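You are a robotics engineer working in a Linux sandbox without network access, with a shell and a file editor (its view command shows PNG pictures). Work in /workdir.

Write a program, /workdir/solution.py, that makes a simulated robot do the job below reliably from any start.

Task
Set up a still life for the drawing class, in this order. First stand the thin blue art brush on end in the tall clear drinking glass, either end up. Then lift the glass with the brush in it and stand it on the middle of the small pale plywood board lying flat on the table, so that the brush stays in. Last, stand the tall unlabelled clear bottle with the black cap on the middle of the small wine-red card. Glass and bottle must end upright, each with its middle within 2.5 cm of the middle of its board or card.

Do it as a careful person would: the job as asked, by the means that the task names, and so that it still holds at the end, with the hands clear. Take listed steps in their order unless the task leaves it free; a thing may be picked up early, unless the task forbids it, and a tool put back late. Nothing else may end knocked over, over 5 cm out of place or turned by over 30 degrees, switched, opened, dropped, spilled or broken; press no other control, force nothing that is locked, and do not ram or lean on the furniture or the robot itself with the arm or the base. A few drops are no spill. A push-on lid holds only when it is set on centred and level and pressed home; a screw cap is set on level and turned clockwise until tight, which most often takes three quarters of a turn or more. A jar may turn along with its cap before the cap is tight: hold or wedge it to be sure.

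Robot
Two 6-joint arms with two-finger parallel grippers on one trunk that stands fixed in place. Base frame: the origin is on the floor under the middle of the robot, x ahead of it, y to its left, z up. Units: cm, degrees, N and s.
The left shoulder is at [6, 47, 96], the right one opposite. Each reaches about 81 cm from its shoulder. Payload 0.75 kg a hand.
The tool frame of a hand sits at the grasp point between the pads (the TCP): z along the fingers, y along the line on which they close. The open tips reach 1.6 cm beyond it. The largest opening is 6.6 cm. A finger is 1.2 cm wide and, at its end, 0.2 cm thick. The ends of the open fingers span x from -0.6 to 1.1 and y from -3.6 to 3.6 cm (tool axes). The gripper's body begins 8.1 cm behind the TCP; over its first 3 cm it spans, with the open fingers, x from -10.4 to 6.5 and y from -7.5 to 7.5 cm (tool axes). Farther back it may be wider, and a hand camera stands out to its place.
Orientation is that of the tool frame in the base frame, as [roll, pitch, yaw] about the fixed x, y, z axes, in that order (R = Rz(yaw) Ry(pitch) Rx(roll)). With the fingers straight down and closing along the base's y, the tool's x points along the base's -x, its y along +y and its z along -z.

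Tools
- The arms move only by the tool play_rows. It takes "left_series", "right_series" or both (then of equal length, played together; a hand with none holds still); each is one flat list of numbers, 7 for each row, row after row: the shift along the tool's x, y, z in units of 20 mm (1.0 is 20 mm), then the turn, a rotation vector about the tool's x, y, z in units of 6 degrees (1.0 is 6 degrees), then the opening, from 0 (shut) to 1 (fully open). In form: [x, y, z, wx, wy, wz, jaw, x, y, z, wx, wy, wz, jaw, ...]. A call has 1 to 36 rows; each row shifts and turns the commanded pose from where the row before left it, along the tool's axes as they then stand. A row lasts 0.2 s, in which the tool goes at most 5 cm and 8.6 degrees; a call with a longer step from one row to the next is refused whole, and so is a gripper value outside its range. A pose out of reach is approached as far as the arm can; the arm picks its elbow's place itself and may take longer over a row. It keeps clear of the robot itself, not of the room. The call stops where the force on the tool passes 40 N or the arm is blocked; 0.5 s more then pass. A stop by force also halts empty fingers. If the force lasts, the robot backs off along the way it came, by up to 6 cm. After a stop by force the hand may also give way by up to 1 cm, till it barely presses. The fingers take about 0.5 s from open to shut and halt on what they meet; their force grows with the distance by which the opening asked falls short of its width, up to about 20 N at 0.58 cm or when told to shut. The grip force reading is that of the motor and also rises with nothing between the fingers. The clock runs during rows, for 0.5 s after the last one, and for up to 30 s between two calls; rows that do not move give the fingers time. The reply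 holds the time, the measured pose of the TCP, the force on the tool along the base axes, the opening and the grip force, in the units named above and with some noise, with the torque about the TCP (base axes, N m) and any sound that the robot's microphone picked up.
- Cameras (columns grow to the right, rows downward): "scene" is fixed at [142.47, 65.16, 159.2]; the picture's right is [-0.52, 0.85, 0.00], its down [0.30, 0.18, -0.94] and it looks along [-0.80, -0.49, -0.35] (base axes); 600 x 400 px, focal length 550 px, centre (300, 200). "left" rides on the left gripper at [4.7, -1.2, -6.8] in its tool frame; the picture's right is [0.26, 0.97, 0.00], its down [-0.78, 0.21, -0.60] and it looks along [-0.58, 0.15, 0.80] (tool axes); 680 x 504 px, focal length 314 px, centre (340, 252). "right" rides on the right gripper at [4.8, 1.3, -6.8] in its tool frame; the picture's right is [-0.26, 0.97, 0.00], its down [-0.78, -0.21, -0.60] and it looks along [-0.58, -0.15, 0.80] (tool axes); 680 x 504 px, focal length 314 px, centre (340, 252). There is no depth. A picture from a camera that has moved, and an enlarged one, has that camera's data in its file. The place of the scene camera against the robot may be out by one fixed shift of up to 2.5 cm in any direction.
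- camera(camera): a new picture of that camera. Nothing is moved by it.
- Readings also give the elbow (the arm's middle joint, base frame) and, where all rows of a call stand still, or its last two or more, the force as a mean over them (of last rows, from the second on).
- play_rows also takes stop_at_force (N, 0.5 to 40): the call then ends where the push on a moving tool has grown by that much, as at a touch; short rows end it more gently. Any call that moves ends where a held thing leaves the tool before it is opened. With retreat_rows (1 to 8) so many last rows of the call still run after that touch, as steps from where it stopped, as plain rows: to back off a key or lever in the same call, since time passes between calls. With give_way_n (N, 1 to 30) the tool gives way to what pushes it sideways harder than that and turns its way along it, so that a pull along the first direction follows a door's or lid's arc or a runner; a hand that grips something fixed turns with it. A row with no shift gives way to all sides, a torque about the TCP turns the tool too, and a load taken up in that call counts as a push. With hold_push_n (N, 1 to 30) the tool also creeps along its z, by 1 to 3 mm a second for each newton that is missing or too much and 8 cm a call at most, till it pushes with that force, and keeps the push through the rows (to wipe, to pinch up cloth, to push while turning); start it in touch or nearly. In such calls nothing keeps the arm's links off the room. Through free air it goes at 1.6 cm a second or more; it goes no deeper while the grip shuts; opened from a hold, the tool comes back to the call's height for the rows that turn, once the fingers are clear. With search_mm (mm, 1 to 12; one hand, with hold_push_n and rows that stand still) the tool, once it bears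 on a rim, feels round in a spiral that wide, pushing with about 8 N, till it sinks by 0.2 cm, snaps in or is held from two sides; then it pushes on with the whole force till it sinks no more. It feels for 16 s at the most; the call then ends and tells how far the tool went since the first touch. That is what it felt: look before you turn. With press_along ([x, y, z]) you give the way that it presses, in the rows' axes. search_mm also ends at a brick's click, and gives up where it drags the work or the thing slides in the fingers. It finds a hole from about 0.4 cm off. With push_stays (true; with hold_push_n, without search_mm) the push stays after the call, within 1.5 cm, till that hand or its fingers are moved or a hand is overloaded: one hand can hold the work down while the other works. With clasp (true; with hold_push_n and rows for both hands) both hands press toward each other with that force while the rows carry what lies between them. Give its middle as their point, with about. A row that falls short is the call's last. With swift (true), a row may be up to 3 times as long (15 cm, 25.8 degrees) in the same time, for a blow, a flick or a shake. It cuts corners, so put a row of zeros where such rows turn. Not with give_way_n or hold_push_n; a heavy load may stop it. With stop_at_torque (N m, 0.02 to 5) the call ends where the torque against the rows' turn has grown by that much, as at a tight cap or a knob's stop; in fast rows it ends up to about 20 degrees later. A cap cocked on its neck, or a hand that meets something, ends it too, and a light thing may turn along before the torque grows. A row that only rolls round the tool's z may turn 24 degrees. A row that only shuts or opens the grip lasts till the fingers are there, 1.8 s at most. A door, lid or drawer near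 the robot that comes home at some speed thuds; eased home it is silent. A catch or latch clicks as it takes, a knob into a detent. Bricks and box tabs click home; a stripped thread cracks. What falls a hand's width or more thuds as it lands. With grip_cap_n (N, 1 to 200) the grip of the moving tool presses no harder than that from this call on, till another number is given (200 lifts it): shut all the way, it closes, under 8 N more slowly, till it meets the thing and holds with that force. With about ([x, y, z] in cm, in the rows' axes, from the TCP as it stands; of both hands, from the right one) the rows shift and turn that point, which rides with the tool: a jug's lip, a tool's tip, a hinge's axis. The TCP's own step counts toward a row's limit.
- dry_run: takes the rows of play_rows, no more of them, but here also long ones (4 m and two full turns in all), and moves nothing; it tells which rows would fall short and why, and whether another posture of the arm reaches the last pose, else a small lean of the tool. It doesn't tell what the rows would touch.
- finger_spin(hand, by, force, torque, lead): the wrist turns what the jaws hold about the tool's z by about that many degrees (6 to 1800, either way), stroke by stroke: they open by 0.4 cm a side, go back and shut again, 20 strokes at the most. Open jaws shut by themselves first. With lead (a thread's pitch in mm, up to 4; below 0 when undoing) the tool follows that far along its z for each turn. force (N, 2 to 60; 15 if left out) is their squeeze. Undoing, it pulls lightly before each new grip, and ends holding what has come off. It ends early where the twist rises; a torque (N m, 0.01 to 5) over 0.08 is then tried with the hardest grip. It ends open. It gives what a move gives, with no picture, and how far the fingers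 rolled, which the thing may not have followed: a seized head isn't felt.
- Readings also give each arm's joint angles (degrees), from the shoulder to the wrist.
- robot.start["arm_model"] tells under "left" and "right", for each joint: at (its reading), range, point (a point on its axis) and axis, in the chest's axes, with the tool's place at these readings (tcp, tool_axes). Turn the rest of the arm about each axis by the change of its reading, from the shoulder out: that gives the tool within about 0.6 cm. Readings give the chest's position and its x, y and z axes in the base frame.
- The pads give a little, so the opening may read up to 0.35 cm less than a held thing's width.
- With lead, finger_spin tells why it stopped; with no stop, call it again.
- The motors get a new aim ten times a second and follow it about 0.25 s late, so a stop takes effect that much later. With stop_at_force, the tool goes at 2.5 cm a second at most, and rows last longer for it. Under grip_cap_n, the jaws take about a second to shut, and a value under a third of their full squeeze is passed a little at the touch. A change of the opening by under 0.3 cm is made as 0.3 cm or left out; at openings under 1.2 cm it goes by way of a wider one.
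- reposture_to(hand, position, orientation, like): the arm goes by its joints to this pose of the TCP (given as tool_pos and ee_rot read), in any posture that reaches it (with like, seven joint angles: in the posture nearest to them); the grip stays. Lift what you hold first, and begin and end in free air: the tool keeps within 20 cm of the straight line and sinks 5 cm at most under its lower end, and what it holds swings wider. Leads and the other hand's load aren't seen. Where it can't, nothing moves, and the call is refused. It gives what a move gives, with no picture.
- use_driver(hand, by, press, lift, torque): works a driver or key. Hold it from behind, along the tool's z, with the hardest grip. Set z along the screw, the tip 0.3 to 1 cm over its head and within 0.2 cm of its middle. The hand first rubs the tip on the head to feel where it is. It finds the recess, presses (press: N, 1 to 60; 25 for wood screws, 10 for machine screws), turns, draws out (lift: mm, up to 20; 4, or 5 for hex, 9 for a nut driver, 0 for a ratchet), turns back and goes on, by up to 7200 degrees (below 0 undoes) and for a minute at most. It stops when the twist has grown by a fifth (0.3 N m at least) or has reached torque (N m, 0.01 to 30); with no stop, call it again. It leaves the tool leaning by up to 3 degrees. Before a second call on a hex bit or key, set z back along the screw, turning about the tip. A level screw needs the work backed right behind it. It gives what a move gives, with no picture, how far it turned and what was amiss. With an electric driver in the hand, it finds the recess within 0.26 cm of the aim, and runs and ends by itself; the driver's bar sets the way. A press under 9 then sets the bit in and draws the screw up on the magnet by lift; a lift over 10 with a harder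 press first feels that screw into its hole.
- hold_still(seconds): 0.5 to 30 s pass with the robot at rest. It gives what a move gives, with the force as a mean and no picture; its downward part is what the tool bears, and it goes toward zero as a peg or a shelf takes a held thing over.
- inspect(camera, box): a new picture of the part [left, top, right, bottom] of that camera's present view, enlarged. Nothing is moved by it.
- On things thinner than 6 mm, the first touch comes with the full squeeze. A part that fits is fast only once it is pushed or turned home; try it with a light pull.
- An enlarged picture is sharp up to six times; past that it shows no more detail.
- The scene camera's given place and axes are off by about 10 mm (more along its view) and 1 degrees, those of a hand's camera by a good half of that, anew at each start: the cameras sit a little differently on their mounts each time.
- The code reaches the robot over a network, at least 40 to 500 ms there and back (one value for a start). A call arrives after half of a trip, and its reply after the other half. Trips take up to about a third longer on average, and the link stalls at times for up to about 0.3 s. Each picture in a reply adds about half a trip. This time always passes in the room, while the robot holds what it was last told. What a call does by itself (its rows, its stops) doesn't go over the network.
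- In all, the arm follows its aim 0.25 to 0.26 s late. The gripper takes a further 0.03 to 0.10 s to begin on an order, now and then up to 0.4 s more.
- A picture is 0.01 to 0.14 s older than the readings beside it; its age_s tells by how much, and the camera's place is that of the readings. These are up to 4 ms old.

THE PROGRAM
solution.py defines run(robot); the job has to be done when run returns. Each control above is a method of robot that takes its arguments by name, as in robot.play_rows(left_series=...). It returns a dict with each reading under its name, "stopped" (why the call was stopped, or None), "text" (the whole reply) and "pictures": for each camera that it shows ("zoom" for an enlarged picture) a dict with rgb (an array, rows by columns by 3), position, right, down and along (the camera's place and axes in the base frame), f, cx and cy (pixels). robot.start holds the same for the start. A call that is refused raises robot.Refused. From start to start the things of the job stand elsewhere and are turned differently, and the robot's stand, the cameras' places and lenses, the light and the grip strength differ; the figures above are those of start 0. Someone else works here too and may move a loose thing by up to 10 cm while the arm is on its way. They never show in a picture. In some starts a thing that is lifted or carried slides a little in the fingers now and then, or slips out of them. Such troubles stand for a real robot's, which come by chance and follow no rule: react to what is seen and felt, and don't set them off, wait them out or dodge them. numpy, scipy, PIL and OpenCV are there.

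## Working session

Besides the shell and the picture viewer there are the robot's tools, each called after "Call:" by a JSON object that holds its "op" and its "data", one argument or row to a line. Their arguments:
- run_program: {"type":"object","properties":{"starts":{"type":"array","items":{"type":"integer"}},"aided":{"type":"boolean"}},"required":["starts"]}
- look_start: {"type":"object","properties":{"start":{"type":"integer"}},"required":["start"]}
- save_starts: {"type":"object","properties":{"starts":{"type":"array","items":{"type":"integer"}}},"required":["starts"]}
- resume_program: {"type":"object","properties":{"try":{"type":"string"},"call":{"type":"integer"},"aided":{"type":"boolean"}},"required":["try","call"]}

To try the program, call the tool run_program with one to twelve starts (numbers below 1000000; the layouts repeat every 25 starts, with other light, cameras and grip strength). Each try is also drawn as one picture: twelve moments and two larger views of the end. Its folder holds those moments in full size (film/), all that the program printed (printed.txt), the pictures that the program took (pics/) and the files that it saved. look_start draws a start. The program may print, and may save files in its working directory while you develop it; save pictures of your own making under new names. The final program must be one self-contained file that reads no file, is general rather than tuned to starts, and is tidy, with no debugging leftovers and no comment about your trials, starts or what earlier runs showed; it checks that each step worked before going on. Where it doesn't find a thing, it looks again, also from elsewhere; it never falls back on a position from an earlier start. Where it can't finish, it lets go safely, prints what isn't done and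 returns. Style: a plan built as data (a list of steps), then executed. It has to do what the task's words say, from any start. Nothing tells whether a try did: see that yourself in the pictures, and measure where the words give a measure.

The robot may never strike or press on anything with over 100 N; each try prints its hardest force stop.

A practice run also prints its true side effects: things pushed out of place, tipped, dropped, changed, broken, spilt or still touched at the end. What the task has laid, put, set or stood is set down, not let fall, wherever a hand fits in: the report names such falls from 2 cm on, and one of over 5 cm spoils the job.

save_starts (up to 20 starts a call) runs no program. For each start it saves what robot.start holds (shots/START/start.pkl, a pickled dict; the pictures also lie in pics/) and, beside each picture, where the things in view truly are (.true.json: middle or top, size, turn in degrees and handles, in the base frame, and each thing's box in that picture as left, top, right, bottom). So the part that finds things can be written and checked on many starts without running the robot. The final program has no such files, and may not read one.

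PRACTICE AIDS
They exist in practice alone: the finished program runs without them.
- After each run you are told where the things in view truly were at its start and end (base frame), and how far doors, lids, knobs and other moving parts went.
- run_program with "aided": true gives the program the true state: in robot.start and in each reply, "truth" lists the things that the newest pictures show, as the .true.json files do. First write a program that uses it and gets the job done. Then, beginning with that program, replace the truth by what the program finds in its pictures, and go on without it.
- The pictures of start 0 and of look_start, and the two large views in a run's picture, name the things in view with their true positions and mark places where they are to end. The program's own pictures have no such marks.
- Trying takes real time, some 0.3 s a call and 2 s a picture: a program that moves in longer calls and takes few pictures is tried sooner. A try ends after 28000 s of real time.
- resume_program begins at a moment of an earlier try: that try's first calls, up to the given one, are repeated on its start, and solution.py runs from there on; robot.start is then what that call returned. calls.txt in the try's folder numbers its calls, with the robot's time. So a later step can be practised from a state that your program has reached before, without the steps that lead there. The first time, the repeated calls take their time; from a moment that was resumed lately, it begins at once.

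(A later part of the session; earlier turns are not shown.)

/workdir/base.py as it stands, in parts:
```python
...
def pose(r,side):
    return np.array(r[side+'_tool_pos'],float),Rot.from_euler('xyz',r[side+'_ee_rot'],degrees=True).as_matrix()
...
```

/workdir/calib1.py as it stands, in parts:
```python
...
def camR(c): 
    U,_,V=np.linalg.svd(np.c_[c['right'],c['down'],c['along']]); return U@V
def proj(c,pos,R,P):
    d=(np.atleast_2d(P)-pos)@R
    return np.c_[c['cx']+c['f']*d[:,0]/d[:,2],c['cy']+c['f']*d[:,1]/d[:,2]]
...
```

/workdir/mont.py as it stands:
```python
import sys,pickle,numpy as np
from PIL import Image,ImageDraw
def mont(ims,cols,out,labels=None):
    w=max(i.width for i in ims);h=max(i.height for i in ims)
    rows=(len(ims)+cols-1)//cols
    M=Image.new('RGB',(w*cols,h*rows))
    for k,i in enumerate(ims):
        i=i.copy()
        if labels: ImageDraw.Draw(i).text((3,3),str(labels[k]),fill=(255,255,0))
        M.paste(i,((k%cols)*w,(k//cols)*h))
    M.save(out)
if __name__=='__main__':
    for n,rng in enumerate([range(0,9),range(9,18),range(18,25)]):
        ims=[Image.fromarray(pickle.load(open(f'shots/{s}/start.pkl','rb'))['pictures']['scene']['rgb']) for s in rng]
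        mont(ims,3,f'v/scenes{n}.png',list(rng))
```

View /workdir/v/a.png

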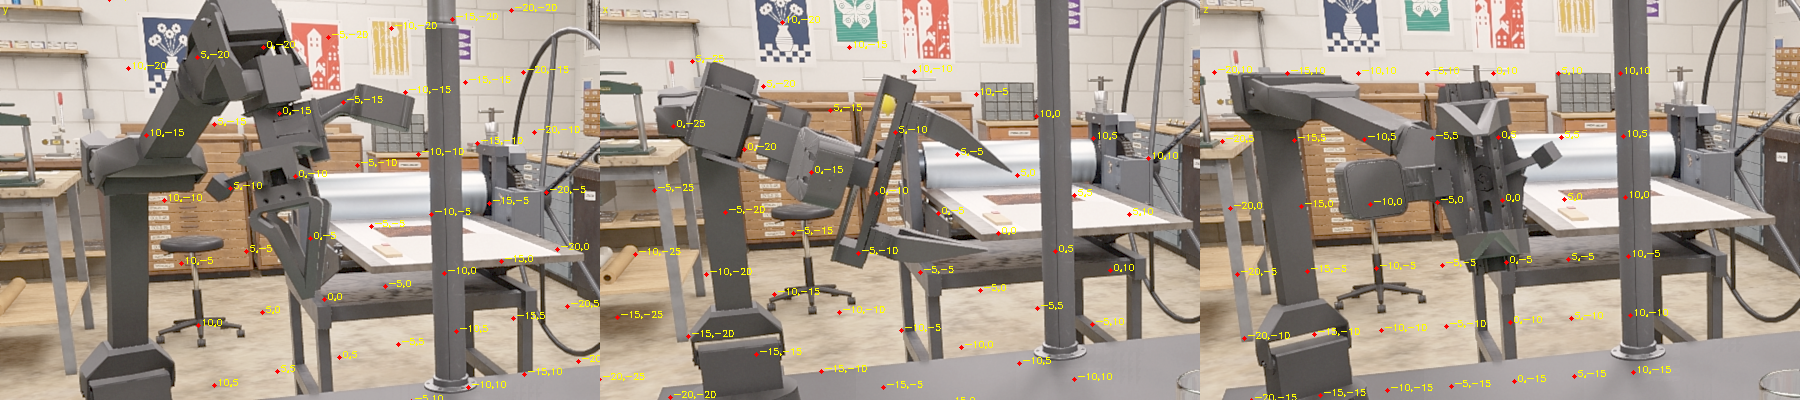

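```bash
cd /workdir && cat > fing.py <<'E'
from calib1 import *
from PIL import Image
np.set_printoptions(suppress=True,linewidth=200,precision=2)
from mont import mont
ims=[];data=[]
for s in (0,4,12):
    st,log=pickle.load(open(f'runs/004_start{s}/log.pkl','rb'))
    for side in('right','left'):
        L=[l for l in log if l[0]==side]
        im=np.median(np.sort([l[2]['pictures'][side]['rgb'].mean(2) for l in L],0)[-6:],0)
        pic=L[0][2]['pictures'][side]; p,R=pose(L[0][1],side)
        cp=R.T@(pic['position']-p); cR=R.T@camR(pic)
        m=cv2.resize(im,None,fx=4,fy=4,interpolation=cv2.INTER_CUBIC)<115
        n,lab=cv2.connectedComponents(m.astype(np.uint8))
        print(s,side,cp,cR.T.ravel(),L[0][1][side+'_grip_width'])
        vis=np.dstack([im]*3).astype(np.uint8)
        for seed in((190,380),(560,330)) if side=='right' else ((120,330),(480,380)):
            c=max(cv2.findContours((lab==lab[seed[1]*4,seed[0]*4]).astype(np.uint8),cv2.RETR_EXTERNAL,cv2.CHAIN_APPROX_NONE)[0],key=len)
            a=(cv2.approxPolyDP(c,5,True)[:,0]-1.5)/4
            top=a[:,1].argmin() ; 
            print('   ',[tuple(x) for x in a.round(1).tolist() if 100<x[0]<600 and x[1]<330])
            cv2.polylines(vis,[a.round().astype(np.int32)],True,(255,0,0))
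        ims.append(Image.fromarray(vis))
mont(ims[:2],2,'v/a.png')
E
python3 fing.py
```

```text
0 right [ 4.78  1.27 -6.92] [-0.26  0.97 -0.   -0.78 -0.21 -0.6  -0.58 -0.15  0.8 ] 6.59
    [(222.6, 245.4), (212.1, 249.1), (236.4, 269.6)]
    [(448.1, 193.9), (450.1, 225.9), (461.9, 194.4)]
0 left [ 4.8  -1.16 -6.81] [ 0.26  0.97  0.   -0.78  0.21 -0.6  -0.58  0.15  0.8 ] 6.59
    [(253.4, 175.4), (238.6, 175.9), (251.1, 204.4)]
    [(450.9, 224.1), (438.4, 247.1), (464.6, 229.9)]
4 right [ 4.81  1.29 -6.95] [-0.26  0.97 -0.   -0.78 -0.21 -0.6  -0.58 -0.15  0.8 ] 6.6
    [(226.9, 224.6), (221.6, 224.1), (176.9, 311.6), (239.9, 248.6)]
    [(443.6, 168.9), (445.9, 200.9), (457.4, 168.4)]
4 left [ 4.76 -1.13 -6.79] [ 0.26  0.97  0.   -0.78  0.21 -0.6  -0.58  0.15  0.8 ] 6.6
    [(246.6, 185.1), (234.1, 185.9), (244.9, 215.6)]
    [(460.1, 235.9), (447.1, 257.6), (446.9, 262.1), (511.9, 329.1), (464.4, 235.9)]
12 right [ 4.82  1.29 -6.93] [-0.26  0.97 -0.   -0.78 -0.21 -0.6  -0.58 -0.15  0.8 ] 6.59
    [(214.1, 211.9), (190.1, 222.6), (160.9, 302.4), (162.6, 302.9), (229.4, 238.9)]
    [(447.1, 154.6), (448.1, 189.1), (461.9, 153.6)]
12 left [ 4.79 -1.13 -6.81] [ 0.26  0.97 -0.   -0.78  0.21 -0.6  -0.58  0.15  0.8 ] 6.59
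    [(244.6, 142.4), (110.4, 250.9), (241.9, 178.6), (245.6, 146.1)]
    [(239.4, 140.9), (245.9, 143.4), (242.1, 178.6), (453.9, 225.6), (468.4, 199.9), (485.6, 205.9)]
```

View /workdir/v/a.png

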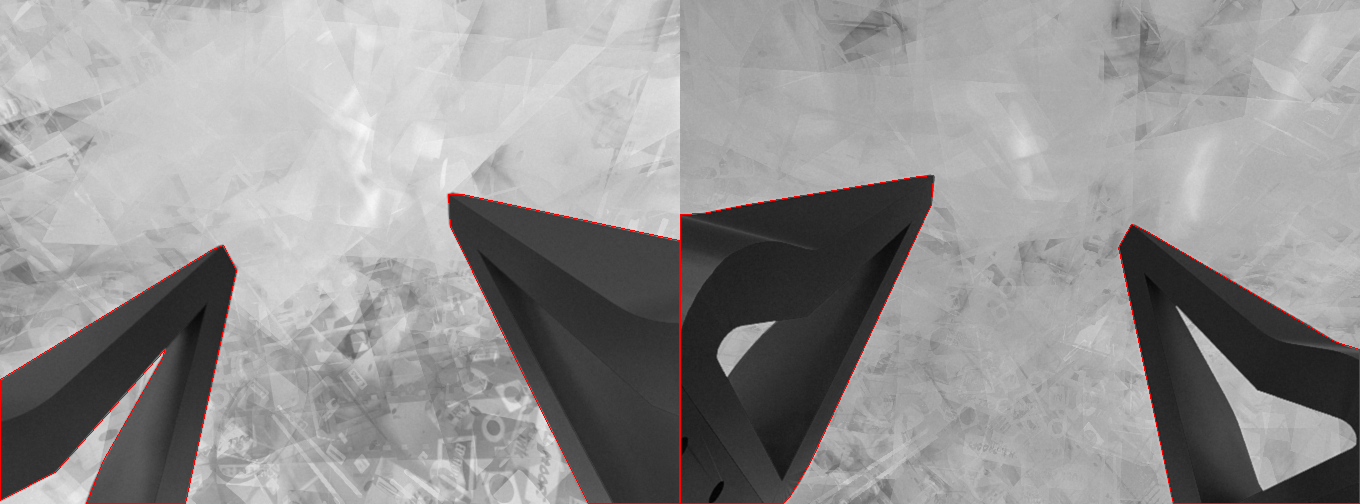

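```bash
cd /workdir && cat > fing2.py <<'E'
from calib1 import *
np.set_printoptions(suppress=True,linewidth=200,precision=2)
data=[]
def add(im,pic,r,side):
    p,R=pose(r,side); data.append(dict(g=gaussian_filter(np.log(im+30.),0.8),pic=pic,cp=R.T@(pic['position']-p),cR=R.T@camR(pic),w=r[side+'_grip_width'],side=side))
for s in (0,4,12):
    st,log=pickle.load(open(f'runs/004_start{s}/log.pkl','rb'))
    for side in('right','left'):
        L=[l for l in log if l[0]==side]
        add(np.median(np.sort([l[2]['pictures'][side]['rgb'].mean(2) for l in L],0)[-6:],0),L[0][2]['pictures'][side],L[0][1],side)
for s in range(25):
    st=pickle.load(open(f'shots/{s}/start.pkl','rb'))
    for side in('right','left'): add(st['pictures'][side]['rgb'].mean(2),st['pictures'][side],st,side)
def model(sh,d,m):
    ax,bx,cx,cy,dx=sh; P=[];N=[]
    for s in(1,-1):
        y=d['w']/2; V=np.array([[cx,s*(y+cy),-4],[ax,s*y,1.6],[bx,s*y,1.6],[dx,s*y,-4]])
        for a,b,t in((0,1,np.linspace(.45,.95,10)),(1,2,np.linspace(.2,.8,6)),(2,3,np.linspace(.05,.7,10))):
            R=Rot.from_rotvec(np.radians(m[3:])).as_matrix()@d['cR']
            u=proj(d['pic'],d['cp']+m[:3],R,V[a]+(V[b]-V[a])*t[:,None]); e=u[-1]-u[0]; e/=np.linalg.norm(e)
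            P.append(u);N.append(np.tile(s*np.array([-e[1],e[0]]),(len(t),1)))
    return np.vstack(P),np.vstack(N)
sh=np.array([.5,-.6,2.0,2.0,-2.0])
def samp(g,U): return map_coordinates(g,[U[...,1],U[...,0]],order=1,mode='nearest')
def contrast(d,U,N,o): return np.clip(samp(d['g'],U+o*N)-samp(d['g'],U-o*N),-.3,.7)
for d in data:
    best=(-9,None)
    for dz in(-1,-.5,0,.5,1):
        U,N=model(sh,d,np.array([0,0,dz,0,0,0])); G=np.mgrid[-60:61:3,-60:61:3].reshape(2,-1).T
        sc=contrast(d,U+G[:,None],N,5).mean(1)
        if sc.max()>best[0]: best=(sc.max(),U+G[sc.argmax()])
    d['m']=np.r_[least_squares(lambda m:(model(sh,d,np.r_[m,0,0,0])[0]-best[1]).ravel(),np.zeros(3)).x,0,0,0]; d['sc']=best[0]
print(np.array([d['sc'] for d in data]))
data=[d for d in data if d['sc']>0.45]
for span in(10,6,3,2):
    for d in data:
        U,N=model(sh,d,d['m']); s=np.arange(-span,span+.1,.25); c=np.array([samp(np.exp(d['g']),U+(o+.7)*N)-samp(np.exp(d['g']),U+(o-.7)*N) for o in s])
        d['U']=U+s[c.argmax(0)][:,None]*N; d['N']=N; d['ok']=c.max(0)>15
    def r1(sh,d,m): return np.r_[((model(sh,d,m)[0]-d['U'])*d['N']).sum(1)*d['ok'],m[:3]/.6*.5,m[3:]/.6*.5]
    sp=np.zeros((len(data)*58,5+6*len(data)));sp[:,:5]=1
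    for i in range(len(data)): sp[58*i:58*i+58,5+6*i:11+6*i]=1
    o=least_squares(lambda x:np.concatenate([r1(x[:5],d,x[5+6*i:11+6*i]) for i,d in enumerate(data)]),np.r_[sh,np.concatenate([d['m'] for d in data])],jac_sparsity=sp,loss='soft_l1',max_nfev=25)
    sh=o.x[:5]
    for i,d in enumerate(data): d['m']=o.x[5+6*i:11+6*i]
    print(sh,np.median(abs(o.fun)))
for side in('left','right'):
    M=np.array([d['m'] for d in data if d['side']==side]); print(side,len(M),M.mean(0),M.std(0),abs(M).max(0))
print([d['m'] for d in data[:6]])
E
time python3 fing2.py
```

```text
[0.64 0.66 0.6  0.61 0.47 0.48 0.64 0.66 0.29 0.58 0.41 0.6  0.67 0.51 0.6  0.61 0.51 0.48 0.55 0.34 0.62 0.51 0.41 0.47 0.46 0.58 0.55 0.34 0.64 0.61 0.43 0.39 0.31 0.61 0.3  0.64 0.66 0.3  0.6
 0.65 0.63 0.7  0.64 0.44 0.58 0.63 0.61 0.36 0.35 0.51 0.54 0.61 0.65 0.56 0.43 0.63]
[ 0.63 -0.4   2.12  1.24 -1.28] 0.17631189565257477
[ 0.68 -0.38  2.12  1.5  -1.3 ] 0.14912972381412537
[ 0.68 -0.37  2.13  1.49 -1.29] 0.16735234481312028
[ 0.68 -0.37  2.13  1.49 -1.28] 0.18827475467949317
left 22 [-0.05  0.15 -0.18  1.65 -0.16  0.66] [0.35 0.29 0.5  0.56 0.66 0.43] [0.78 0.73 1.06 2.47 1.53 1.63]
right 20 [ 0.04 -0.37 -0.13 -1.67  0.09 -0.64] [0.34 0.23 0.5  0.42 0.63 0.38] [0.73 0.86 1.57 2.41 1.12 1.13]
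[array([ 0.1 , -0.16,  0.66, -1.83,  1.12, -1.04]), array([ 0.25, -0.14, -0.81,  2.22,  0.14,  0.76]), array([-0.21, -0.22,  0.11, -1.9 ,  0.23, -0.33]), array([ 0.25, -0.18, -0.01,  2.14, -0.07,  1.1 ]), array([-0.6 , -0.35,  0.48, -2.26, -0.81, -1.13]), array([-0.78, -0.02, -0.13,  2.11, -0.72,  0.77])]
real	0m19.937s
user	0m19.440s
sys	0m0.529s
```

```bash
cd /workdir && sed -i 's/ax,bx,cx,cy,dx=sh;/ax,bx,cx,cy,dx,t0,dy,by=sh;/; s/V=np.array(\[\[cx,s\*(y+cy),-4\],\[ax,s\*y,1.6\],\[bx,s\*y,1.6\],\[dx,s\*y,-4\]\])/V=np.array([[cx,s*(y+cy),-4],[ax,s*(y+t0),1.6],[bx,s*(y+by),1.6],[dx,s*(y+dy),-4],[ax,s*y,1.6]])/; s/(1,2,np.linspace(.2,.8,6))/(4,2,np.linspace(.2,.8,6))/; s/sh=np.array(\[.5,-.6,2.0,2.0,-2.0\])/sh=np.array([.68,-.4,2.1,1.5,-1.3,0,0,0])/; s/5+6\*/8+6*/g; s/11+6\*/14+6*/g; s/sp\[:,:5\]/sp[:,:8]/; s/x\[:5\]/x[:8]/g; s/max_nfev=25/max_nfev=60,x_scale="jac"/' fing2.py && time python3 fing2.py | tail -8
```

```text
 0.7  0.69 0.7  0.7  0.57 0.65 0.7  0.7  0.42 0.45 0.51 0.63 0.7  0.69 0.6  0.47 0.7 ]
[ 0.72 -0.28  1.93  2.28 -2.06  0.13  0.43 -0.01] 0.1298851822999212
[ 0.73 -0.26  1.9   2.51 -2.19  0.19  0.51 -0.01] 0.11689031641168215
[ 0.75 -0.24  1.92  2.49 -2.16  0.19  0.5  -0.01] 0.10146984188047045
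[ 0.74 -0.24  1.93  2.48 -2.16  0.2   0.5  -0.01] 0.0793292573735848
left 24 [-0.03 -0.2  -0.07 -0.04 -0.06  0.02] [0.44 0.37 0.5  0.22 0.39 0.38] [0.87 0.66 0.99 0.5  0.89 1.09]
right 25 [ 0.02 -0.05  0.02 -0.14  0.09 -0.04] [0.46 0.32 0.52 0.28 0.43 0.34] [0.89 0.71 1.5  0.67 0.9  0.72]
[array([ 0.22,  0.2 ,  0.79,  0.03,  0.9 , -0.29]), array([ 0.34, -0.59, -0.7 ,  0.07,  0.1 , -0.06]), array([-0.15,  0.15,  0.18, -0.05,  0.41,  0.42]), array([ 0.36, -0.66,  0.17, -0.31, -0.38,  0.04]), array([-0.6 , -0.05,  0.51, -0.66, -0.15, -0.55]), array([-0.87, -0.39, -0.13,  0.15,  0.38,  0.12])]
real	0m53.244s
user	0m52.821s
sys	0m0.405s
```

```bash
mkdir -p /workdir/src && cd /workdir && cat > src/1_head.py <<'E'
"""Set up a still life: brush into the glass, glass onto the board, bottle onto the card.

The arms' readings are off by about a centimetre and a few degrees, so every fine move is steered
by pictures: a hand that grips watches the thing against its own fingertips, and the other hand
watches whatever is being put in or set down.  Units are cm and degrees, in the base frame.
"""
from dataclasses import dataclass, replace
from itertools import product

import cv2
import numpy as np
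from scipy.optimize import least_squares
from scipy.spatial.transform import Rotation

TABLE = 90.0                                # height of the table top
WORK_AREA = ((36.0, 80.0), (-60.0, 54.0))   # x and y range in which things are looked for
OPENING = 6.6                               # of the jaws, at most
UP = np.array([0.0, 0.0, 1.0])


class Trouble(Exception):
    """A step went wrong in a way that another attempt may put right."""


# ---------------------------------------------------------------- geometry

def unit(v):
    return v / np.linalg.norm(v, axis=-1, keepdims=True)


def turn(axes, *angles):
    """Matrix of successive turns about the moving axes; the angles may be arrays."""
    return Rotation.from_euler(axes, np.stack(np.broadcast_arrays(*angles), -1), degrees=True).as_matrix()


def spin(vector):
    return Rotation.from_rotvec(vector, degrees=True).as_matrix()


def swing(start, end):
    """The smallest rotation that takes one unit vector to another."""
    normal = np.cross(start, end)
    size = np.linalg.norm(normal)
    return spin(normal / max(size, 1e-9) * np.degrees(np.arctan2(size, start @ end)))


def along(heading):
    return np.array([np.cos(np.radians(heading)), np.sin(np.radians(heading)), 0.0])


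def bearing(v):
    return np.degrees(np.arctan2(v[1], v[0]))


def apart(a, b):
    """Distance over the table."""
    return float(np.hypot(a[0] - b[0], a[1] - b[1]))


def side_grip(heading, pitch):
    """Tool axes with level jaws and the camera on top, the fingers pitched below the horizontal."""
    return turn("ZYZ", heading, 90.0 + pitch, 180.0)


def lattice(*ranges):
    return np.array(list(product(*ranges)), float)


E
cat > src/3_arm.py <<'E'
# ---------------------------------------------------------------- the arms

class Arm:
    """One arm: its kinematics, its camera, and moves that make up for the joints' friction."""

    LOW = np.array([-170.0, -90.0, 8.0, -165.0, 12.0, -165.0])     # keeps the wrist off its singularity
    HIGH = np.array([170.0, 64.0, 165.0, 165.0, 121.0, 165.0])
    SLACK = np.array([0.25, 0.9, 0.5, 0.3, 0.25, 0.3])             # how far each joint trails its aim
    BODY = np.vstack([                                             # points on the gripper, tool frame
        lattice([-3, 3], np.linspace(-7.5, 7.5, 7), [-8.1, -10.5]),
        lattice([-6, -8.2, -10.4], [-2.4, 0, 2.4], [-10.3, -14.5]),
        lattice([6.6], [-2.4, 0, 2.4], [-6.5, -9]),
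        lattice([-3, 3], [-3, 3], [-13, -16, -19, -22])])

    def __init__(self, robot, side):
        self.robot, self.side = robot, side
        model = robot.start["arm_model"][side]
        _, shoulder, _, elbow, _, wrist, _ = np.array(model["point"])
        self.shoulder = shoulder + robot.start["chest position"]
        self.links = [np.linalg.norm(v) for v in (elbow - shoulder, wrist - elbow, model["tcp"] - wrist)]
        self.bend = np.degrees(np.arctan2(elbow[0] - shoulder[0], elbow[2] - shoulder[2])) - model["at"][1]
        self.jaw = 1.0
        self.load = None                    # points of what is held, tool frame
        self.bias = np.zeros(6)             # aim less reading, friction apart
        self.sense = np.zeros(6)            # the way that each joint last went
        self.read(robot.start)
        self.aim = self.joints
        picture = robot.start["pictures"][side]
        self.mount = (self.axes.T @ (picture["position"] - self.pos), self.axes.T @ View.axes_of(picture))
        self.lens = self.mount              # the camera's place and axes against the real fingers

    def read(self, reply):
        self.pos = np.array(reply[self.side + "_tool_pos"], float)
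        self.axes = Rotation.from_euler("xyz", reply[self.side + "_ee_rot"], degrees=True).as_matrix()
        self.width = reply[self.side + "_grip_width"]
        self.joints = self.solve(self.pos, self.axes)

    def forward(self, joints):
        """Tool place, tool axes, elbow and wrist for one posture or for many."""
        waist, shoulder, elbow, twist, tilt, roll = np.transpose(joints)
        upper = turn("ZY", waist, shoulder + self.bend)
        fore = turn("ZY", waist, shoulder + elbow)
        axes = fore @ turn("ZYZ", twist, tilt, roll)
        elbow_at = self.shoulder + self.links[0] * upper[..., 2]
        wrist_at = elbow_at + self.links[1] * fore[..., 2]
        return wrist_at + self.links[2] * axes[..., 2], axes, elbow_at, wrist_at

    def solve(self, pos, axes):
        """Joints for a pose, with no regard to their ranges."""
        upper, fore, hand = self.links
        wrist = pos - hand * axes[:, 2] - self.shoulder
        span = np.linalg.norm(wrist)
        lean = np.degrees(np.arccos(wrist[2] / span))
        cosines = (span ** 2 + np.array([1, -1]) * (upper ** 2 - fore ** 2)) / (2 * span * np.array([upper, fore]))
        back, ahead = np.degrees(np.arccos(np.clip(cosines, -1, 1)))
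        rest = turn("ZY", bearing(wrist), lean + ahead).T @ axes
        return np.array([bearing(wrist), lean - back - self.bend, back + ahead + self.bend, bearing(rest[:, 2]),
                         np.degrees(np.arccos(np.clip(rest[2, 2], -1, 1))), bearing([-rest[2, 0], rest[2, 1]])])

    def reach(self, pos, axes, spare=0.0):
        """Joints for a pose, or None unless the arm gets there with some centimetres and degrees to spare."""
        wrist = pos - self.links[2] * axes[:, 2] - self.shoulder
        if np.linalg.norm(wrist) > self.links[0] + self.links[1] - 0.3 - spare or np.hypot(*wrist[:2]) < 11 + spare:
            return None
        joints = self.solve(pos, axes)
        return joints if np.all((joints >= self.LOW + 3 * spare) & (joints <= self.HIGH - 3 * spare)) else None

    def line(self, start, end, spare=0.0):
        """Postures along the straight way between two poses, or None if the arm can't follow it."""
        rotation = Rotation.from_matrix(end[1] @ start[1].T).as_rotvec(degrees=True)
        count = int(max(np.linalg.norm(end[0] - start[0]) / 2, np.linalg.norm(rotation) / 5)) + 1
        path = [self.solve(*start)]
        for share in np.arange(1, count + 1) / count:
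            joints = self.reach(start[0] + share * (end[0] - start[0]), spin(share * rotation) @ start[1], spare)
            if joints is None or np.abs(joints - path[-1]).max() > 40:
                return None
            path.append(joints)
        return np.array(path)

    def hull(self, postures, load=None):
        """Points on the fingers, gripper, forearm and load for each posture."""
        pos, axes, elbow, wrist = self.forward(np.atleast_2d(postures))
        half = self.jaw * OPENING / 2
        fingers = [(x * wide, y * (half + thick), z) for x in (-1, 1) for y in (-1, 1)
                   for wide, thick, z in ((0.6, 0.1, 1.6), (1.4, 1.4, -1.5), (2.2, 2.8, -5.0))]
        points = np.vstack([self.BODY, fingers] + ([] if load is None else [load]))
        forearm = elbow[:, None] + (wrist - elbow)[:, None] * np.linspace(0, 0.9, 9)[:, None] - 3.5 * UP
        return np.concatenate([pos[:, None] + points @ axes.transpose(0, 2, 1), forearm], axis=1)

    def play(self, rows):
        """Play rows of shift and turn with the present jaw order."""
        for first in range(0, len(rows), 36):
            series = [float(value) for row in rows[first:first + 36] for value in (*row, self.jaw)]
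            reply = self.robot.play_rows(**{self.side + "_series": series})
            self.read(reply)
            if reply["stopped"] or "out of reach" in reply["text"]:
                self.aim, self.sense = self.joints + self.bias, np.zeros(6)
                raise Trouble(f"the {self.side} arm was stopped: {reply['stopped'] or 'out of reach'}")

    def follow(self, path, speed=1.0, free=True):
        """Go through postures, easing in and out.  Off free air, what falls short is not made up for."""
        path = np.vstack([self.joints, path[1:]])
        pos, axes, _, _ = self.forward(path)
        turns = np.degrees(Rotation.from_matrix(axes[:-1].transpose(0, 2, 1) @ axes[1:]).magnitude())
        effort = np.max([np.linalg.norm(np.diff(pos, axis=0), axis=1) / 3.6, turns / 6.0,
                         np.abs(np.diff(path, axis=0)).max(axis=1) / 10.0], axis=0)
        marks = np.r_[0, np.cumsum(effort + 1e-6)] / speed
        count = int(np.ceil(marks[-1])) + 2
        pace = np.minimum(np.minimum(np.arange(count) + 0.5, count - 0.5 - np.arange(count)) / 2, 1)
        stops = np.cumsum(pace) / pace.sum() * marks[-1]
        steps = np.transpose([np.interp(stops, marks, joint) for joint in path.T])
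        aims, turning_point = [self.aim], self.joints
        for step in steps:
            going = np.abs(step - turning_point) > 0.12
            self.sense = np.where(going, np.sign(step - turning_point), self.sense)
            turning_point = np.where(going, step, turning_point)
            aims.append(step + self.bias + self.sense * self.SLACK)
        self.aim = aims[-1]
        self.play(self.rows_through(np.array(aims)))
        if free:
            self.bias = self.bias + 0.7 * np.clip(path[-1] - self.joints, -3, 3)

    def rows_through(self, aims):
        pos, axes, _, _ = self.forward(aims)
        rows = []
        for k in range(len(aims) - 1):
            shift = axes[k].T @ (pos[k + 1] - pos[k])
            rotation = Rotation.from_matrix(axes[k].T @ axes[k + 1]).as_rotvec(degrees=True)
            parts = int(max(np.linalg.norm(shift) / 4.9, np.linalg.norm(rotation) / 8.4)) + 1
            rows += [np.r_[spin(rotation * part / parts).T @ shift / 2, rotation / 6] / parts for part in range(parts)]
        return rows

    def glide(self, pos, axes=None, speed=0.5, within=None, free=True):
        """Go straight to a pose; with a tolerance, nudge the tool until it reads that near."""
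        axes = self.axes if axes is None else axes
        for _ in range(4):
            path = self.line((self.pos, self.axes), (pos, axes))
            if path is None:
                raise Trouble(f"the {self.side} arm can't get to {np.round(pos)}")
            self.follow(path, speed, free)
            if within is None or np.linalg.norm(self.pos - pos) < within:
                return

    def set_jaw(self, width):
        self.jaw = width / OPENING
        self.play(np.zeros((3, 6)))

    def look(self):
        picture = self.robot.camera(camera=self.side)["pictures"][self.side]
        self.axes = View.axes_of(picture) @ self.mount[1].T
        self.pos = picture["position"] - self.axes @ self.mount[0]
        self.joints = self.solve(self.pos, self.axes)
        return View(picture, (self.pos, self.axes), self.lens, self.width)


E
cat > src/2_stub.py <<'E'
class View:
    @staticmethod
    def axes_of(picture):
        return Rotation.from_matrix(np.transpose([picture[k] for k in ("right", "down", "along")])).as_matrix()
    def __init__(self,picture,tool,lens,width): self.raw=(picture,tool,lens,width)
E
cat src/1_head.py src/2_stub.py src/3_arm.py > solution.py; cat >> solution.py <<'E'
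import pickle
def run(robot):
    log=[]; rng=np.random.default_rng(int(abs(robot.start['pictures']['scene']['position'][0])*100))
    T={t['name']:t for t in robot.start['truth']}
    g=np.array(T['tall glass']['centre']); b=np.array(T['drawing ink bottle']['centre']); br=T['art brush']
    arms={s:Arm(robot,s) for s in('right','left')}
    cyl=[(g[0],g[1],3.3,105),(b[0],b[1],3.3,113.2)]
    def clear(a,Q):
        P=a.hull(Q).reshape(-1,3); c=P[:,2].min()-90
        for x,y,r,top in cyl: c=min(c,np.hypot(np.maximum(np.hypot(P[:,0]-x,P[:,1]-y)-r,0),np.maximum(P[:,2]-top,0)).min())
        o=arms['left' if a.side=='right' else 'right']; O=o.hull(o.joints)[0]
        return min(c,np.linalg.norm(P[::3,None]-O[::2],axis=2).min()-6)
    def go(a,q,m=3):
        if q is None: return False
        for via in [None]+[(a.joints+q)/2+np.array([0,-d,-d/3,0,0,0]) for d in(10,20,35)]:
            Q=np.linspace(a.joints,q,20) if via is None else np.vstack([np.linspace(a.joints,via,12),np.linspace(via,q,12)[1:]])
            if clear(a,Q)>m:
                a.follow(Q); p=a.forward(q)[0]; print(a.side[0],(a.pos-p).round(2),a.bias.round(1)); return True
        return False
    def snap(tag,a): log.append((tag,a.side,a.look().raw))
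    def vant(a,t,d,el,h):
        R=side_grip(h,el-17); return a.reach(np.array(t)-d*(R@[-.29,0,.956])-R@a.mount[0],R)
    R_,L_=arms['right'],arms['left']
    if go(R_,vant(R_,[53,-25,92],50,55,0)): snap('survey',R_)
    if go(L_,vant(L_,[56,20,94],54,55,0)): snap('survey',L_)
    qs={s:a.joints for s,a in arms.items()}
    for a,o,h,tag in((R_,g,102,'glass'),(L_,b,110.5,'bottle')):
        rad=bearing(o-a.shoulder)
        for beta in rng.permutation([22,-22,35,-35,55,-55]):
            R=side_grip(rad+beta,13); f=along(rad+beta)
            Q=[a.reach(np.array([o[0],o[1],h+dz])-f*back,R) for back,dz in((16,10),(10,3),(6.5,0))]
            if all(q is not None and clear(a,q)>1.8 for q in Q): break
        else: print('no approach');continue
        for q,t in zip(Q,'abc'):
            if go(a,q,1.5): snap(tag+t,a)
        go(a,Q[0],1.0); go(a,qs[a.side])
    for a,t,d,el,tag in((L_,[g[0],g[1],103],36,38,'obsglass'),(L_,T['rough plywood blank']['centre'],42,48,'obsboard'),(R_,[b[0],b[1],99],48,45,'obsbottle')):
        rad=bearing(np.array(t)-a.shoulder)
        for beta in rng.permutation([22,-22,35,-35,10,-10]):
            if go(a,vant(a,t,d,el,rad+beta)): snap(tag,a);break
        else: print('no',tag)
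        if tag!='obsglass': go(a,qs[a.side])
    d=along(br['yaw']); c=np.array(br['centre'])
    if d@(c-R_.shoulder)<0:d=-d
    for phi in(10,20,30):
        R=turn('ZY',bearing(d),180-phi); p=c-d*5.5
        if go(R_,R_.reach(p-R[:,2]*12,R),2): snap('brush',R_);break
    pickle.dump((robot.start,log),open('log.pkl','wb'))
E
python3 - <<'E'
import pickle,numpy as np
from solution import *
class R: start=pickle.load(open('/workdir/shots/0/start.pkl','rb'))
for s in('left','right'):
    a=Arm(R,s); print(a.joints,a.links,a.bend,a.forward(a.joints)[0],a.hull(a.joints).shape,a.mount[0])
E
```

```text
[ 1.18554123e-01 -1.93062432e+01  9.08834282e+01  1.09367210e-03
  1.08922814e+02  1.18904280e-01] [np.float64(30.583794728581346), np.float64(29.99434780087742), np.float64(19.98081329676047)] 11.237586714237477 [ 29.99  47.05 115.76] (1, 89, 3) [ 4.76933563 -1.12       -6.77863833]
[-1.72700382e-03 -1.92396232e+01  9.09411264e+01  2.19456855e-03
  1.08898493e+02  1.98972929e-01] [np.float64(30.5894916597187), np.float64(30.000668325889006), np.float64(19.971104125711225)] 11.225853659156845 [ 30.01 -47.   115.72] (1, 89, 3) [ 4.7973431   1.28351621 -6.93014324]
```

Call:
{"op": "run_program", "data": {
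  "starts": [25,26,27],
  "aided": true
}}

```text
start 25: the program ran to its end; ended at 116 s after 37 calls; force stops 0; side effects: none; picture: runs/007_start25/film.png
truly, at the start (base frame, cm): art brush middle [61.5, -28.0, 90.5], turned 131.0 degrees; tall glass middle [45.2, -28.2, 97.5], turned -54.0 degrees; rough plywood blank middle [55.5, -5.3, 90.9], turned 3.0 degrees; drawing ink bottle middle [61.5, 12.9, 101.4], turned -41.0 degrees; book cover board middle [45.7, 14.1, 90.1], turned -173.0 degrees
truly, at the end (base frame, cm): art brush middle [61.5, -28.0, 90.5], turned 131.0 degrees; tall glass middle [45.2, -28.2, 97.5], turned -54.0 degrees; rough plywood blank middle [55.5, -5.3, 90.9], turned 3.0 degrees; drawing ink bottle middle [61.5, 12.9, 101.4], turned -41.0 degrees; book cover board middle [45.7, 14.1, 90.1], turned -173.0 degrees; lino brayer roller middle [82.5, -26.4, 92.0], turned to -4.0 degrees (shut 0.0, open 360.0); lino brayer middle [82.9, -35.6, 94.0], turned -88.0 degrees; lid middle [61.5, 12.9, 112.3], turned -41.0 degrees; wide brayer roller middle [95.5, -33.5, 93.6], turned to -1.5 degrees (shut 0.0, open 360.0)
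truly, parts that move: lino brayer roller turns from 0 (shut) to 360 (open) degrees: -4 at the start, -4 to -4 on the way, -4 at the end; wide brayer roller turns from 0 (shut) to 360 (open) degrees: -1.5 at the start, -1.5 to -1.5 on the way, -1.5 at the end
r [-0.24  0.49 -0.36] [-0.7 -0.6 -0.1  0.5 -0.4 -0.2]
l [-0.17 -0.68 -0.36] [ 0.5 -0.7  0.1 -0.5 -0.2  0.1]
r [ 0.35 -0.61 -0.21] [-0.1 -1.  -0.3  0.1 -0.1  0.1]
r [-0.07 -0.06  0.27] [-0.  -0.6 -0.3  0.1 -0.1  0.2]
r [-0.01  0.06  0.19] [-0.1 -0.4 -0.3 -0.1 -0.1  0.3]
r [ 0.01 -0.05  0.11] [-0.  -0.2 -0.3 -0.1  0.1  0.2]
r [-0.44 -0.66  0.69] [-0.8  0.8 -0.5  0.5 -0.4 -0.2]
l [ 0.13  0.33 -0.37] [ 0.3 -0.8 -0.1 -0.3 -0.5 -0. ]
l [ 0.13  0.04 -0.05] [ 0.2 -0.8 -0.  -0.1 -0.2 -0.1]
l [ 0.15  0.02 -0.02] [ 0.1 -0.9  0.1  0.  -0.1 -0.2]
l [-0.06 -0.18 -0.5 ] [ 0.3 -1.2 -0.1 -0.3 -0.4 -0. ]
l [-0.31 -0.02  0.46] [ 0.7 -1.3  0.6 -0.7 -0.7 -0.3]
l [0.67 0.48 0.12] [ 0.3 -1.2  0.5 -1.  -0.5  0.5]
l [-0.27  0.06 -0.27] [ 0.4 -1.   0.1 -0.9 -0.5  0.5]
l [-0.22 -0.1  -0.16] [ 0.7 -0.7 -0.5 -0.8 -0.2  0.4]
r [ 0.99  0.19 -0.75] [-0.5 -0.2 -0.1  0.6  0.1 -0.3]
r [-0.23 -0.04 -0.15] [-0.9 -0.3 -0.3  0.7 -0.3 -0.3]
r [ 0.49 -0.26 -0.53] [-0.4 -1.8  1.8  0.4 -1.3  0.3]

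start 26: the program ran to its end; ended at 94 s after 32 calls; force stops 0; side effects: none; picture: runs/007_start26/film.png
truly, at the start (base frame, cm): art brush middle [60.5, -25.5, 90.5], turned -154.0 degrees; tall glass middle [44.5, -21.1, 97.5], turned 18.0 degrees; rough plywood blank middle [54.8, 0.5, 90.9], turned -9.0 degrees; drawing ink bottle middle [67.5, 33.1, 101.4], turned 115.0 degrees; book cover board middle [44.8, 22.9, 90.1], turned -2.0 degrees; lid middle [67.5, 33.1, 112.3], turned 115.0 degrees
truly, at the end (base frame, cm): art brush middle [60.5, -25.5, 90.5], turned -154.0 degrees; tall glass middle [44.5, -21.1, 97.5], turned 18.0 degrees; rough plywood blank middle [54.8, 0.5, 90.9], turned -9.0 degrees; drawing ink bottle middle [67.5, 33.1, 101.4], turned 115.0 degrees; book cover board middle [44.8, 22.9, 90.1], turned -2.0 degrees; lino brayer middle [82.9, -20.6, 94.0], turned -88.0 degrees; lino brayer roller middle [82.5, -11.4, 92.0], turned to -4.0 degrees (shut 0.0, open 360.0); wide brayer roller middle [95.5, -18.5, 93.6], turned to -1.5 degrees (shut 0.0, open 360.0)
truly, parts that move: lino brayer roller turns from 0 (shut) to 360 (open) degrees: -4 at the start, -4 to -4 on the way, -4 at the end; soap spray bottle trigger turns from 0 (shut) to 20 (open) degrees: -0 at the start, -0 to -0 on the way, -0 at the end; wide brayer roller turns from 0 (shut) to 360 (open) degrees: -1.5 at the start, -1.5 to -1.5 on the way, -1.5 at the end
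r [-0.1   0.72 -0.54] [-0.6 -0.9 -0.1  0.5 -0.2 -0.1]
l [-0.11 -0.49 -0.33] [ 0.4 -0.6  0.  -0.4 -0.2 -0.1]
r [ 0.2  -0.56  0.2 ] [ 0.  -0.9  0.2  0.4 -0.2 -0.2]
r [ 0.05 -0.01  0.17] [ 0.  -0.8  0.3  0.3 -0.3 -0.1]
r [-0.09  0.08  0.04] [-0.1 -0.6 -0.   0.2 -0.  -0. ]
r [ 0.04 -0.1  -0.  ] [ 0.  -0.7  0.2  0.3 -0.2 -0.3]
r [-0.33 -0.05  0.14] [-0.5 -0.4  0.1  0.5 -0.4 -0. ]
l [ 0.16  0.27 -0.26] [ 0.1 -0.6 -0.1 -0.4 -0.   0.3]
l [-0.01  0.2   0.07] [ 0.  -0.6 -0.1 -0.3 -0.3  0.2]
l [-0.04 -0.01  0.02] [-0.  -0.5  0.   0.6 -0.1 -0.6]
l [ 0.1  -0.12 -0.26] [ 0.1 -0.7 -0.2 -0.  -0.1 -0.1]
l [-0.24 -0.36  0.13] [ 0.6 -1.1  0.4 -0.4 -0.3 -0.4]
l [0.48 0.38 0.03] [ 0.3 -1.   0.2 -1.  -0.   0.6]
l [-0.06  0.08  0.04] [ 0.2 -0.8 -0.  -0.6  0.1  0.3]
l [-0.18 -0.14 -0.05] [ 0.4 -1.   0.2 -0.6 -0.1  0.2]
no obsbottle
r [-0.02  0.21 -0.13] [-0.7 -0.7  0.1  0.6 -0.4 -0.3]
r [ 0.21 -0.33 -0.06] [-0.3 -0.7  0.   0.3 -0.3 -0.2]

start 27: the program ran to its end; ended at 99 s after 34 calls; force stops 0; side effects: none; picture: runs/007_start27/film.png
truly, at the start (base frame, cm): art brush middle [60.7, -25.2, 90.5], turned -144.0 degrees; tall glass middle [43.6, -31.9, 97.5], turned 156.0 degrees; rough plywood blank middle [48.1, -3.9, 90.9], turned -18.0 degrees; drawing ink bottle middle [71.4, 13.3, 101.4], turned 67.0 degrees; book cover board middle [45.8, 12.5, 90.1], turned -72.0 degrees
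truly, at the end (base frame, cm): art brush middle [60.7, -25.2, 90.5], turned -144.0 degrees; tall glass middle [43.6, -31.9, 97.5], turned 156.0 degrees; rough plywood blank middle [48.1, -3.9, 90.9], turned -18.0 degrees; drawing ink bottle middle [71.4, 13.3, 101.4], turned 67.0 degrees; book cover board middle [45.8, 12.5, 90.1], turned -72.0 degrees; lino brayer middle [82.9, -25.6, 94.0], turned -88.0 degrees; lino brayer roller middle [82.5, -16.4, 92.0], turned to -4.0 degrees (shut 0.0, open 360.0); wide brayer roller middle [95.5, -23.5, 93.6], turned to -1.5 degrees (shut 0.0, open 360.0)
truly, parts that move: soap spray bottle trigger turns from 0 (shut) to 20 (open) degrees: -0 at the start, -0 to -0 on the way, -0 at the end; lino brayer roller turns from 0 (shut) to 360 (open) degrees: -4 at the start, -4 to -4 on the way, -4 at the end; wide brayer roller turns from 0 (shut) to 360 (open) degrees: -1.5 at the start, -1.5 to -1.5 on the way, -1.5 at the end
r [-0.12  0.36 -0.31] [-0.4 -0.4 -0.1  0.2 -0.2  0. ]
l [-0.15 -0.71 -0.49] [ 0.6 -0.8 -0.1 -0.7 -0.2  0.2]
r [-0.12 -0.2   0.13] [ 0.1  0.  -0.2  0.2 -0.2 -0.1]
r [-0.   -0.16 -0.12] [ 0.5 -0.2 -0.2  0.4 -0.6  0. ]
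r [-0.1   0.05 -0.04] [ 0.3  0.1 -0.2  0.7 -0.  -0.5]
r [0.04 0.18 0.21] [-0.   0.2 -0.2  0.3  0.1 -0.2]
r [-0.1   0.47 -0.32] [-0.3 -0.4 -0.   0.3 -0.2  0.2]
l [ 0.22  0.49 -0.3 ] [ 0.2 -0.7 -0.4 -0.5 -0.2  0.3]
l [ 0.19  0.22 -0.01] [ 0.  -0.7 -0.4 -0.7 -0.1  0.6]
l [ 0.02  0.09 -0.05] [-0.1 -0.7 -0.5 -0.6  0.   0.4]
l [ 0.05 -0.69 -0.55] [ 0.3 -1.5  0.1 -0.7 -0.4  0.2]
l [-0.3   0.1   0.04] [ 0.7 -0.8 -0.7 -0.5  0.   0.4]
l [0.62 0.28 0.51] [ 0.2 -0.9 -0.  -0.5 -0.3  0.2]
l [ 0.12 -0.14  0.2 ] [ 0.4 -0.9  0.  -0.4  0.3 -0. ]
l [-0.34  0.   -0.19] [ 0.9 -0.9 -0.3 -0.8 -0.2  0.3]
r [ 0.2  -0.06 -0.48] [-0.1 -0.6 -0.2  0.2 -0.4  0.3]
r [-0.4   0.16  0.34] [-0.9 -0.7  0.3  0.6 -0.9  0.1]
r [ 0.53 -0.64  0.1 ] [-0.2 -0.8  0.5  0.3 -0.6 -0.1]
```

```bash
cd /workdir; ls; ls runs src v | head -100; cat src/1_head.py src/2_stub.py
```

```text
base.py
calib.pkl
calib1.py
calib2.py
fing.py
fing2.py
kin.py
mont.py
pics
runs
shots
show1.py
show2.py
solution.py
src
start0
summ.py
v
runs:
003_start0
004_start0
004_start12
004_start4
005_start11
005_start13
006_start13
007_start25
007_start26
007_start27

src:
1_head.py
2_stub.py
3_arm.py

v:
a.png
b.png
scenes0.png
scenes1.png
scenes2.png
"""Set up a still life: brush into the glass, glass onto the board, bottle onto the card.

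The arms' readings are off by about a centimetre and a few degrees, so every fine move is steered
by pictures: a hand that grips watches the thing against its own fingertips, and the other hand
watches whatever is being put in or set down.  Units are cm and degrees, in the base frame.
"""
from dataclasses import dataclass, replace
from itertools import product

import cv2
import numpy as np
from scipy.optimize import least_squares
from scipy.spatial.transform import Rotation

TABLE = 90.0                                # height of the table top
WORK_AREA = ((36.0, 80.0), (-60.0, 54.0))   # x and y range in which things are looked for
OPENING = 6.6                               # of the jaws, at most
UP = np.array([0.0, 0.0, 1.0])


class Trouble(Exception):
    """A step went wrong in a way that another attempt may put right."""


# ---------------------------------------------------------------- geometry

def unit(v):
    return v / np.linalg.norm(v, axis=-1, keepdims=True)


def turn(axes, *angles):
    """Matrix of successive turns about the moving axes; the angles may be arrays."""
    return Rotation.from_euler(axes, np.stack(np.broadcast_arrays(*angles), -1), degrees=True).as_matrix()


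def spin(vector):
    return Rotation.from_rotvec(vector, degrees=True).as_matrix()


def swing(start, end):
    """The smallest rotation that takes one unit vector to another."""
    normal = np.cross(start, end)
    size = np.linalg.norm(normal)
    return spin(normal / max(size, 1e-9) * np.degrees(np.arctan2(size, start @ end)))


def along(heading):
    return np.array([np.cos(np.radians(heading)), np.sin(np.radians(heading)), 0.0])


def bearing(v):
    return np.degrees(np.arctan2(v[1], v[0]))


def apart(a, b):
    """Distance over the table."""
    return float(np.hypot(a[0] - b[0], a[1] - b[1]))


def side_grip(heading, pitch):
    """Tool axes with level jaws and the camera on top, the fingers pitched below the horizontal."""
    return turn("ZYZ", heading, 90.0 + pitch, 180.0)


def lattice(*ranges):
    return np.array(list(product(*ranges)), float)


class View:
    @staticmethod
    def axes_of(picture):
        return Rotation.from_matrix(np.transpose([picture[k] for k in ("right", "down", "along")])).as_matrix()
    def __init__(self,picture,tool,lens,width): self.raw=(picture,tool,lens,width)
```

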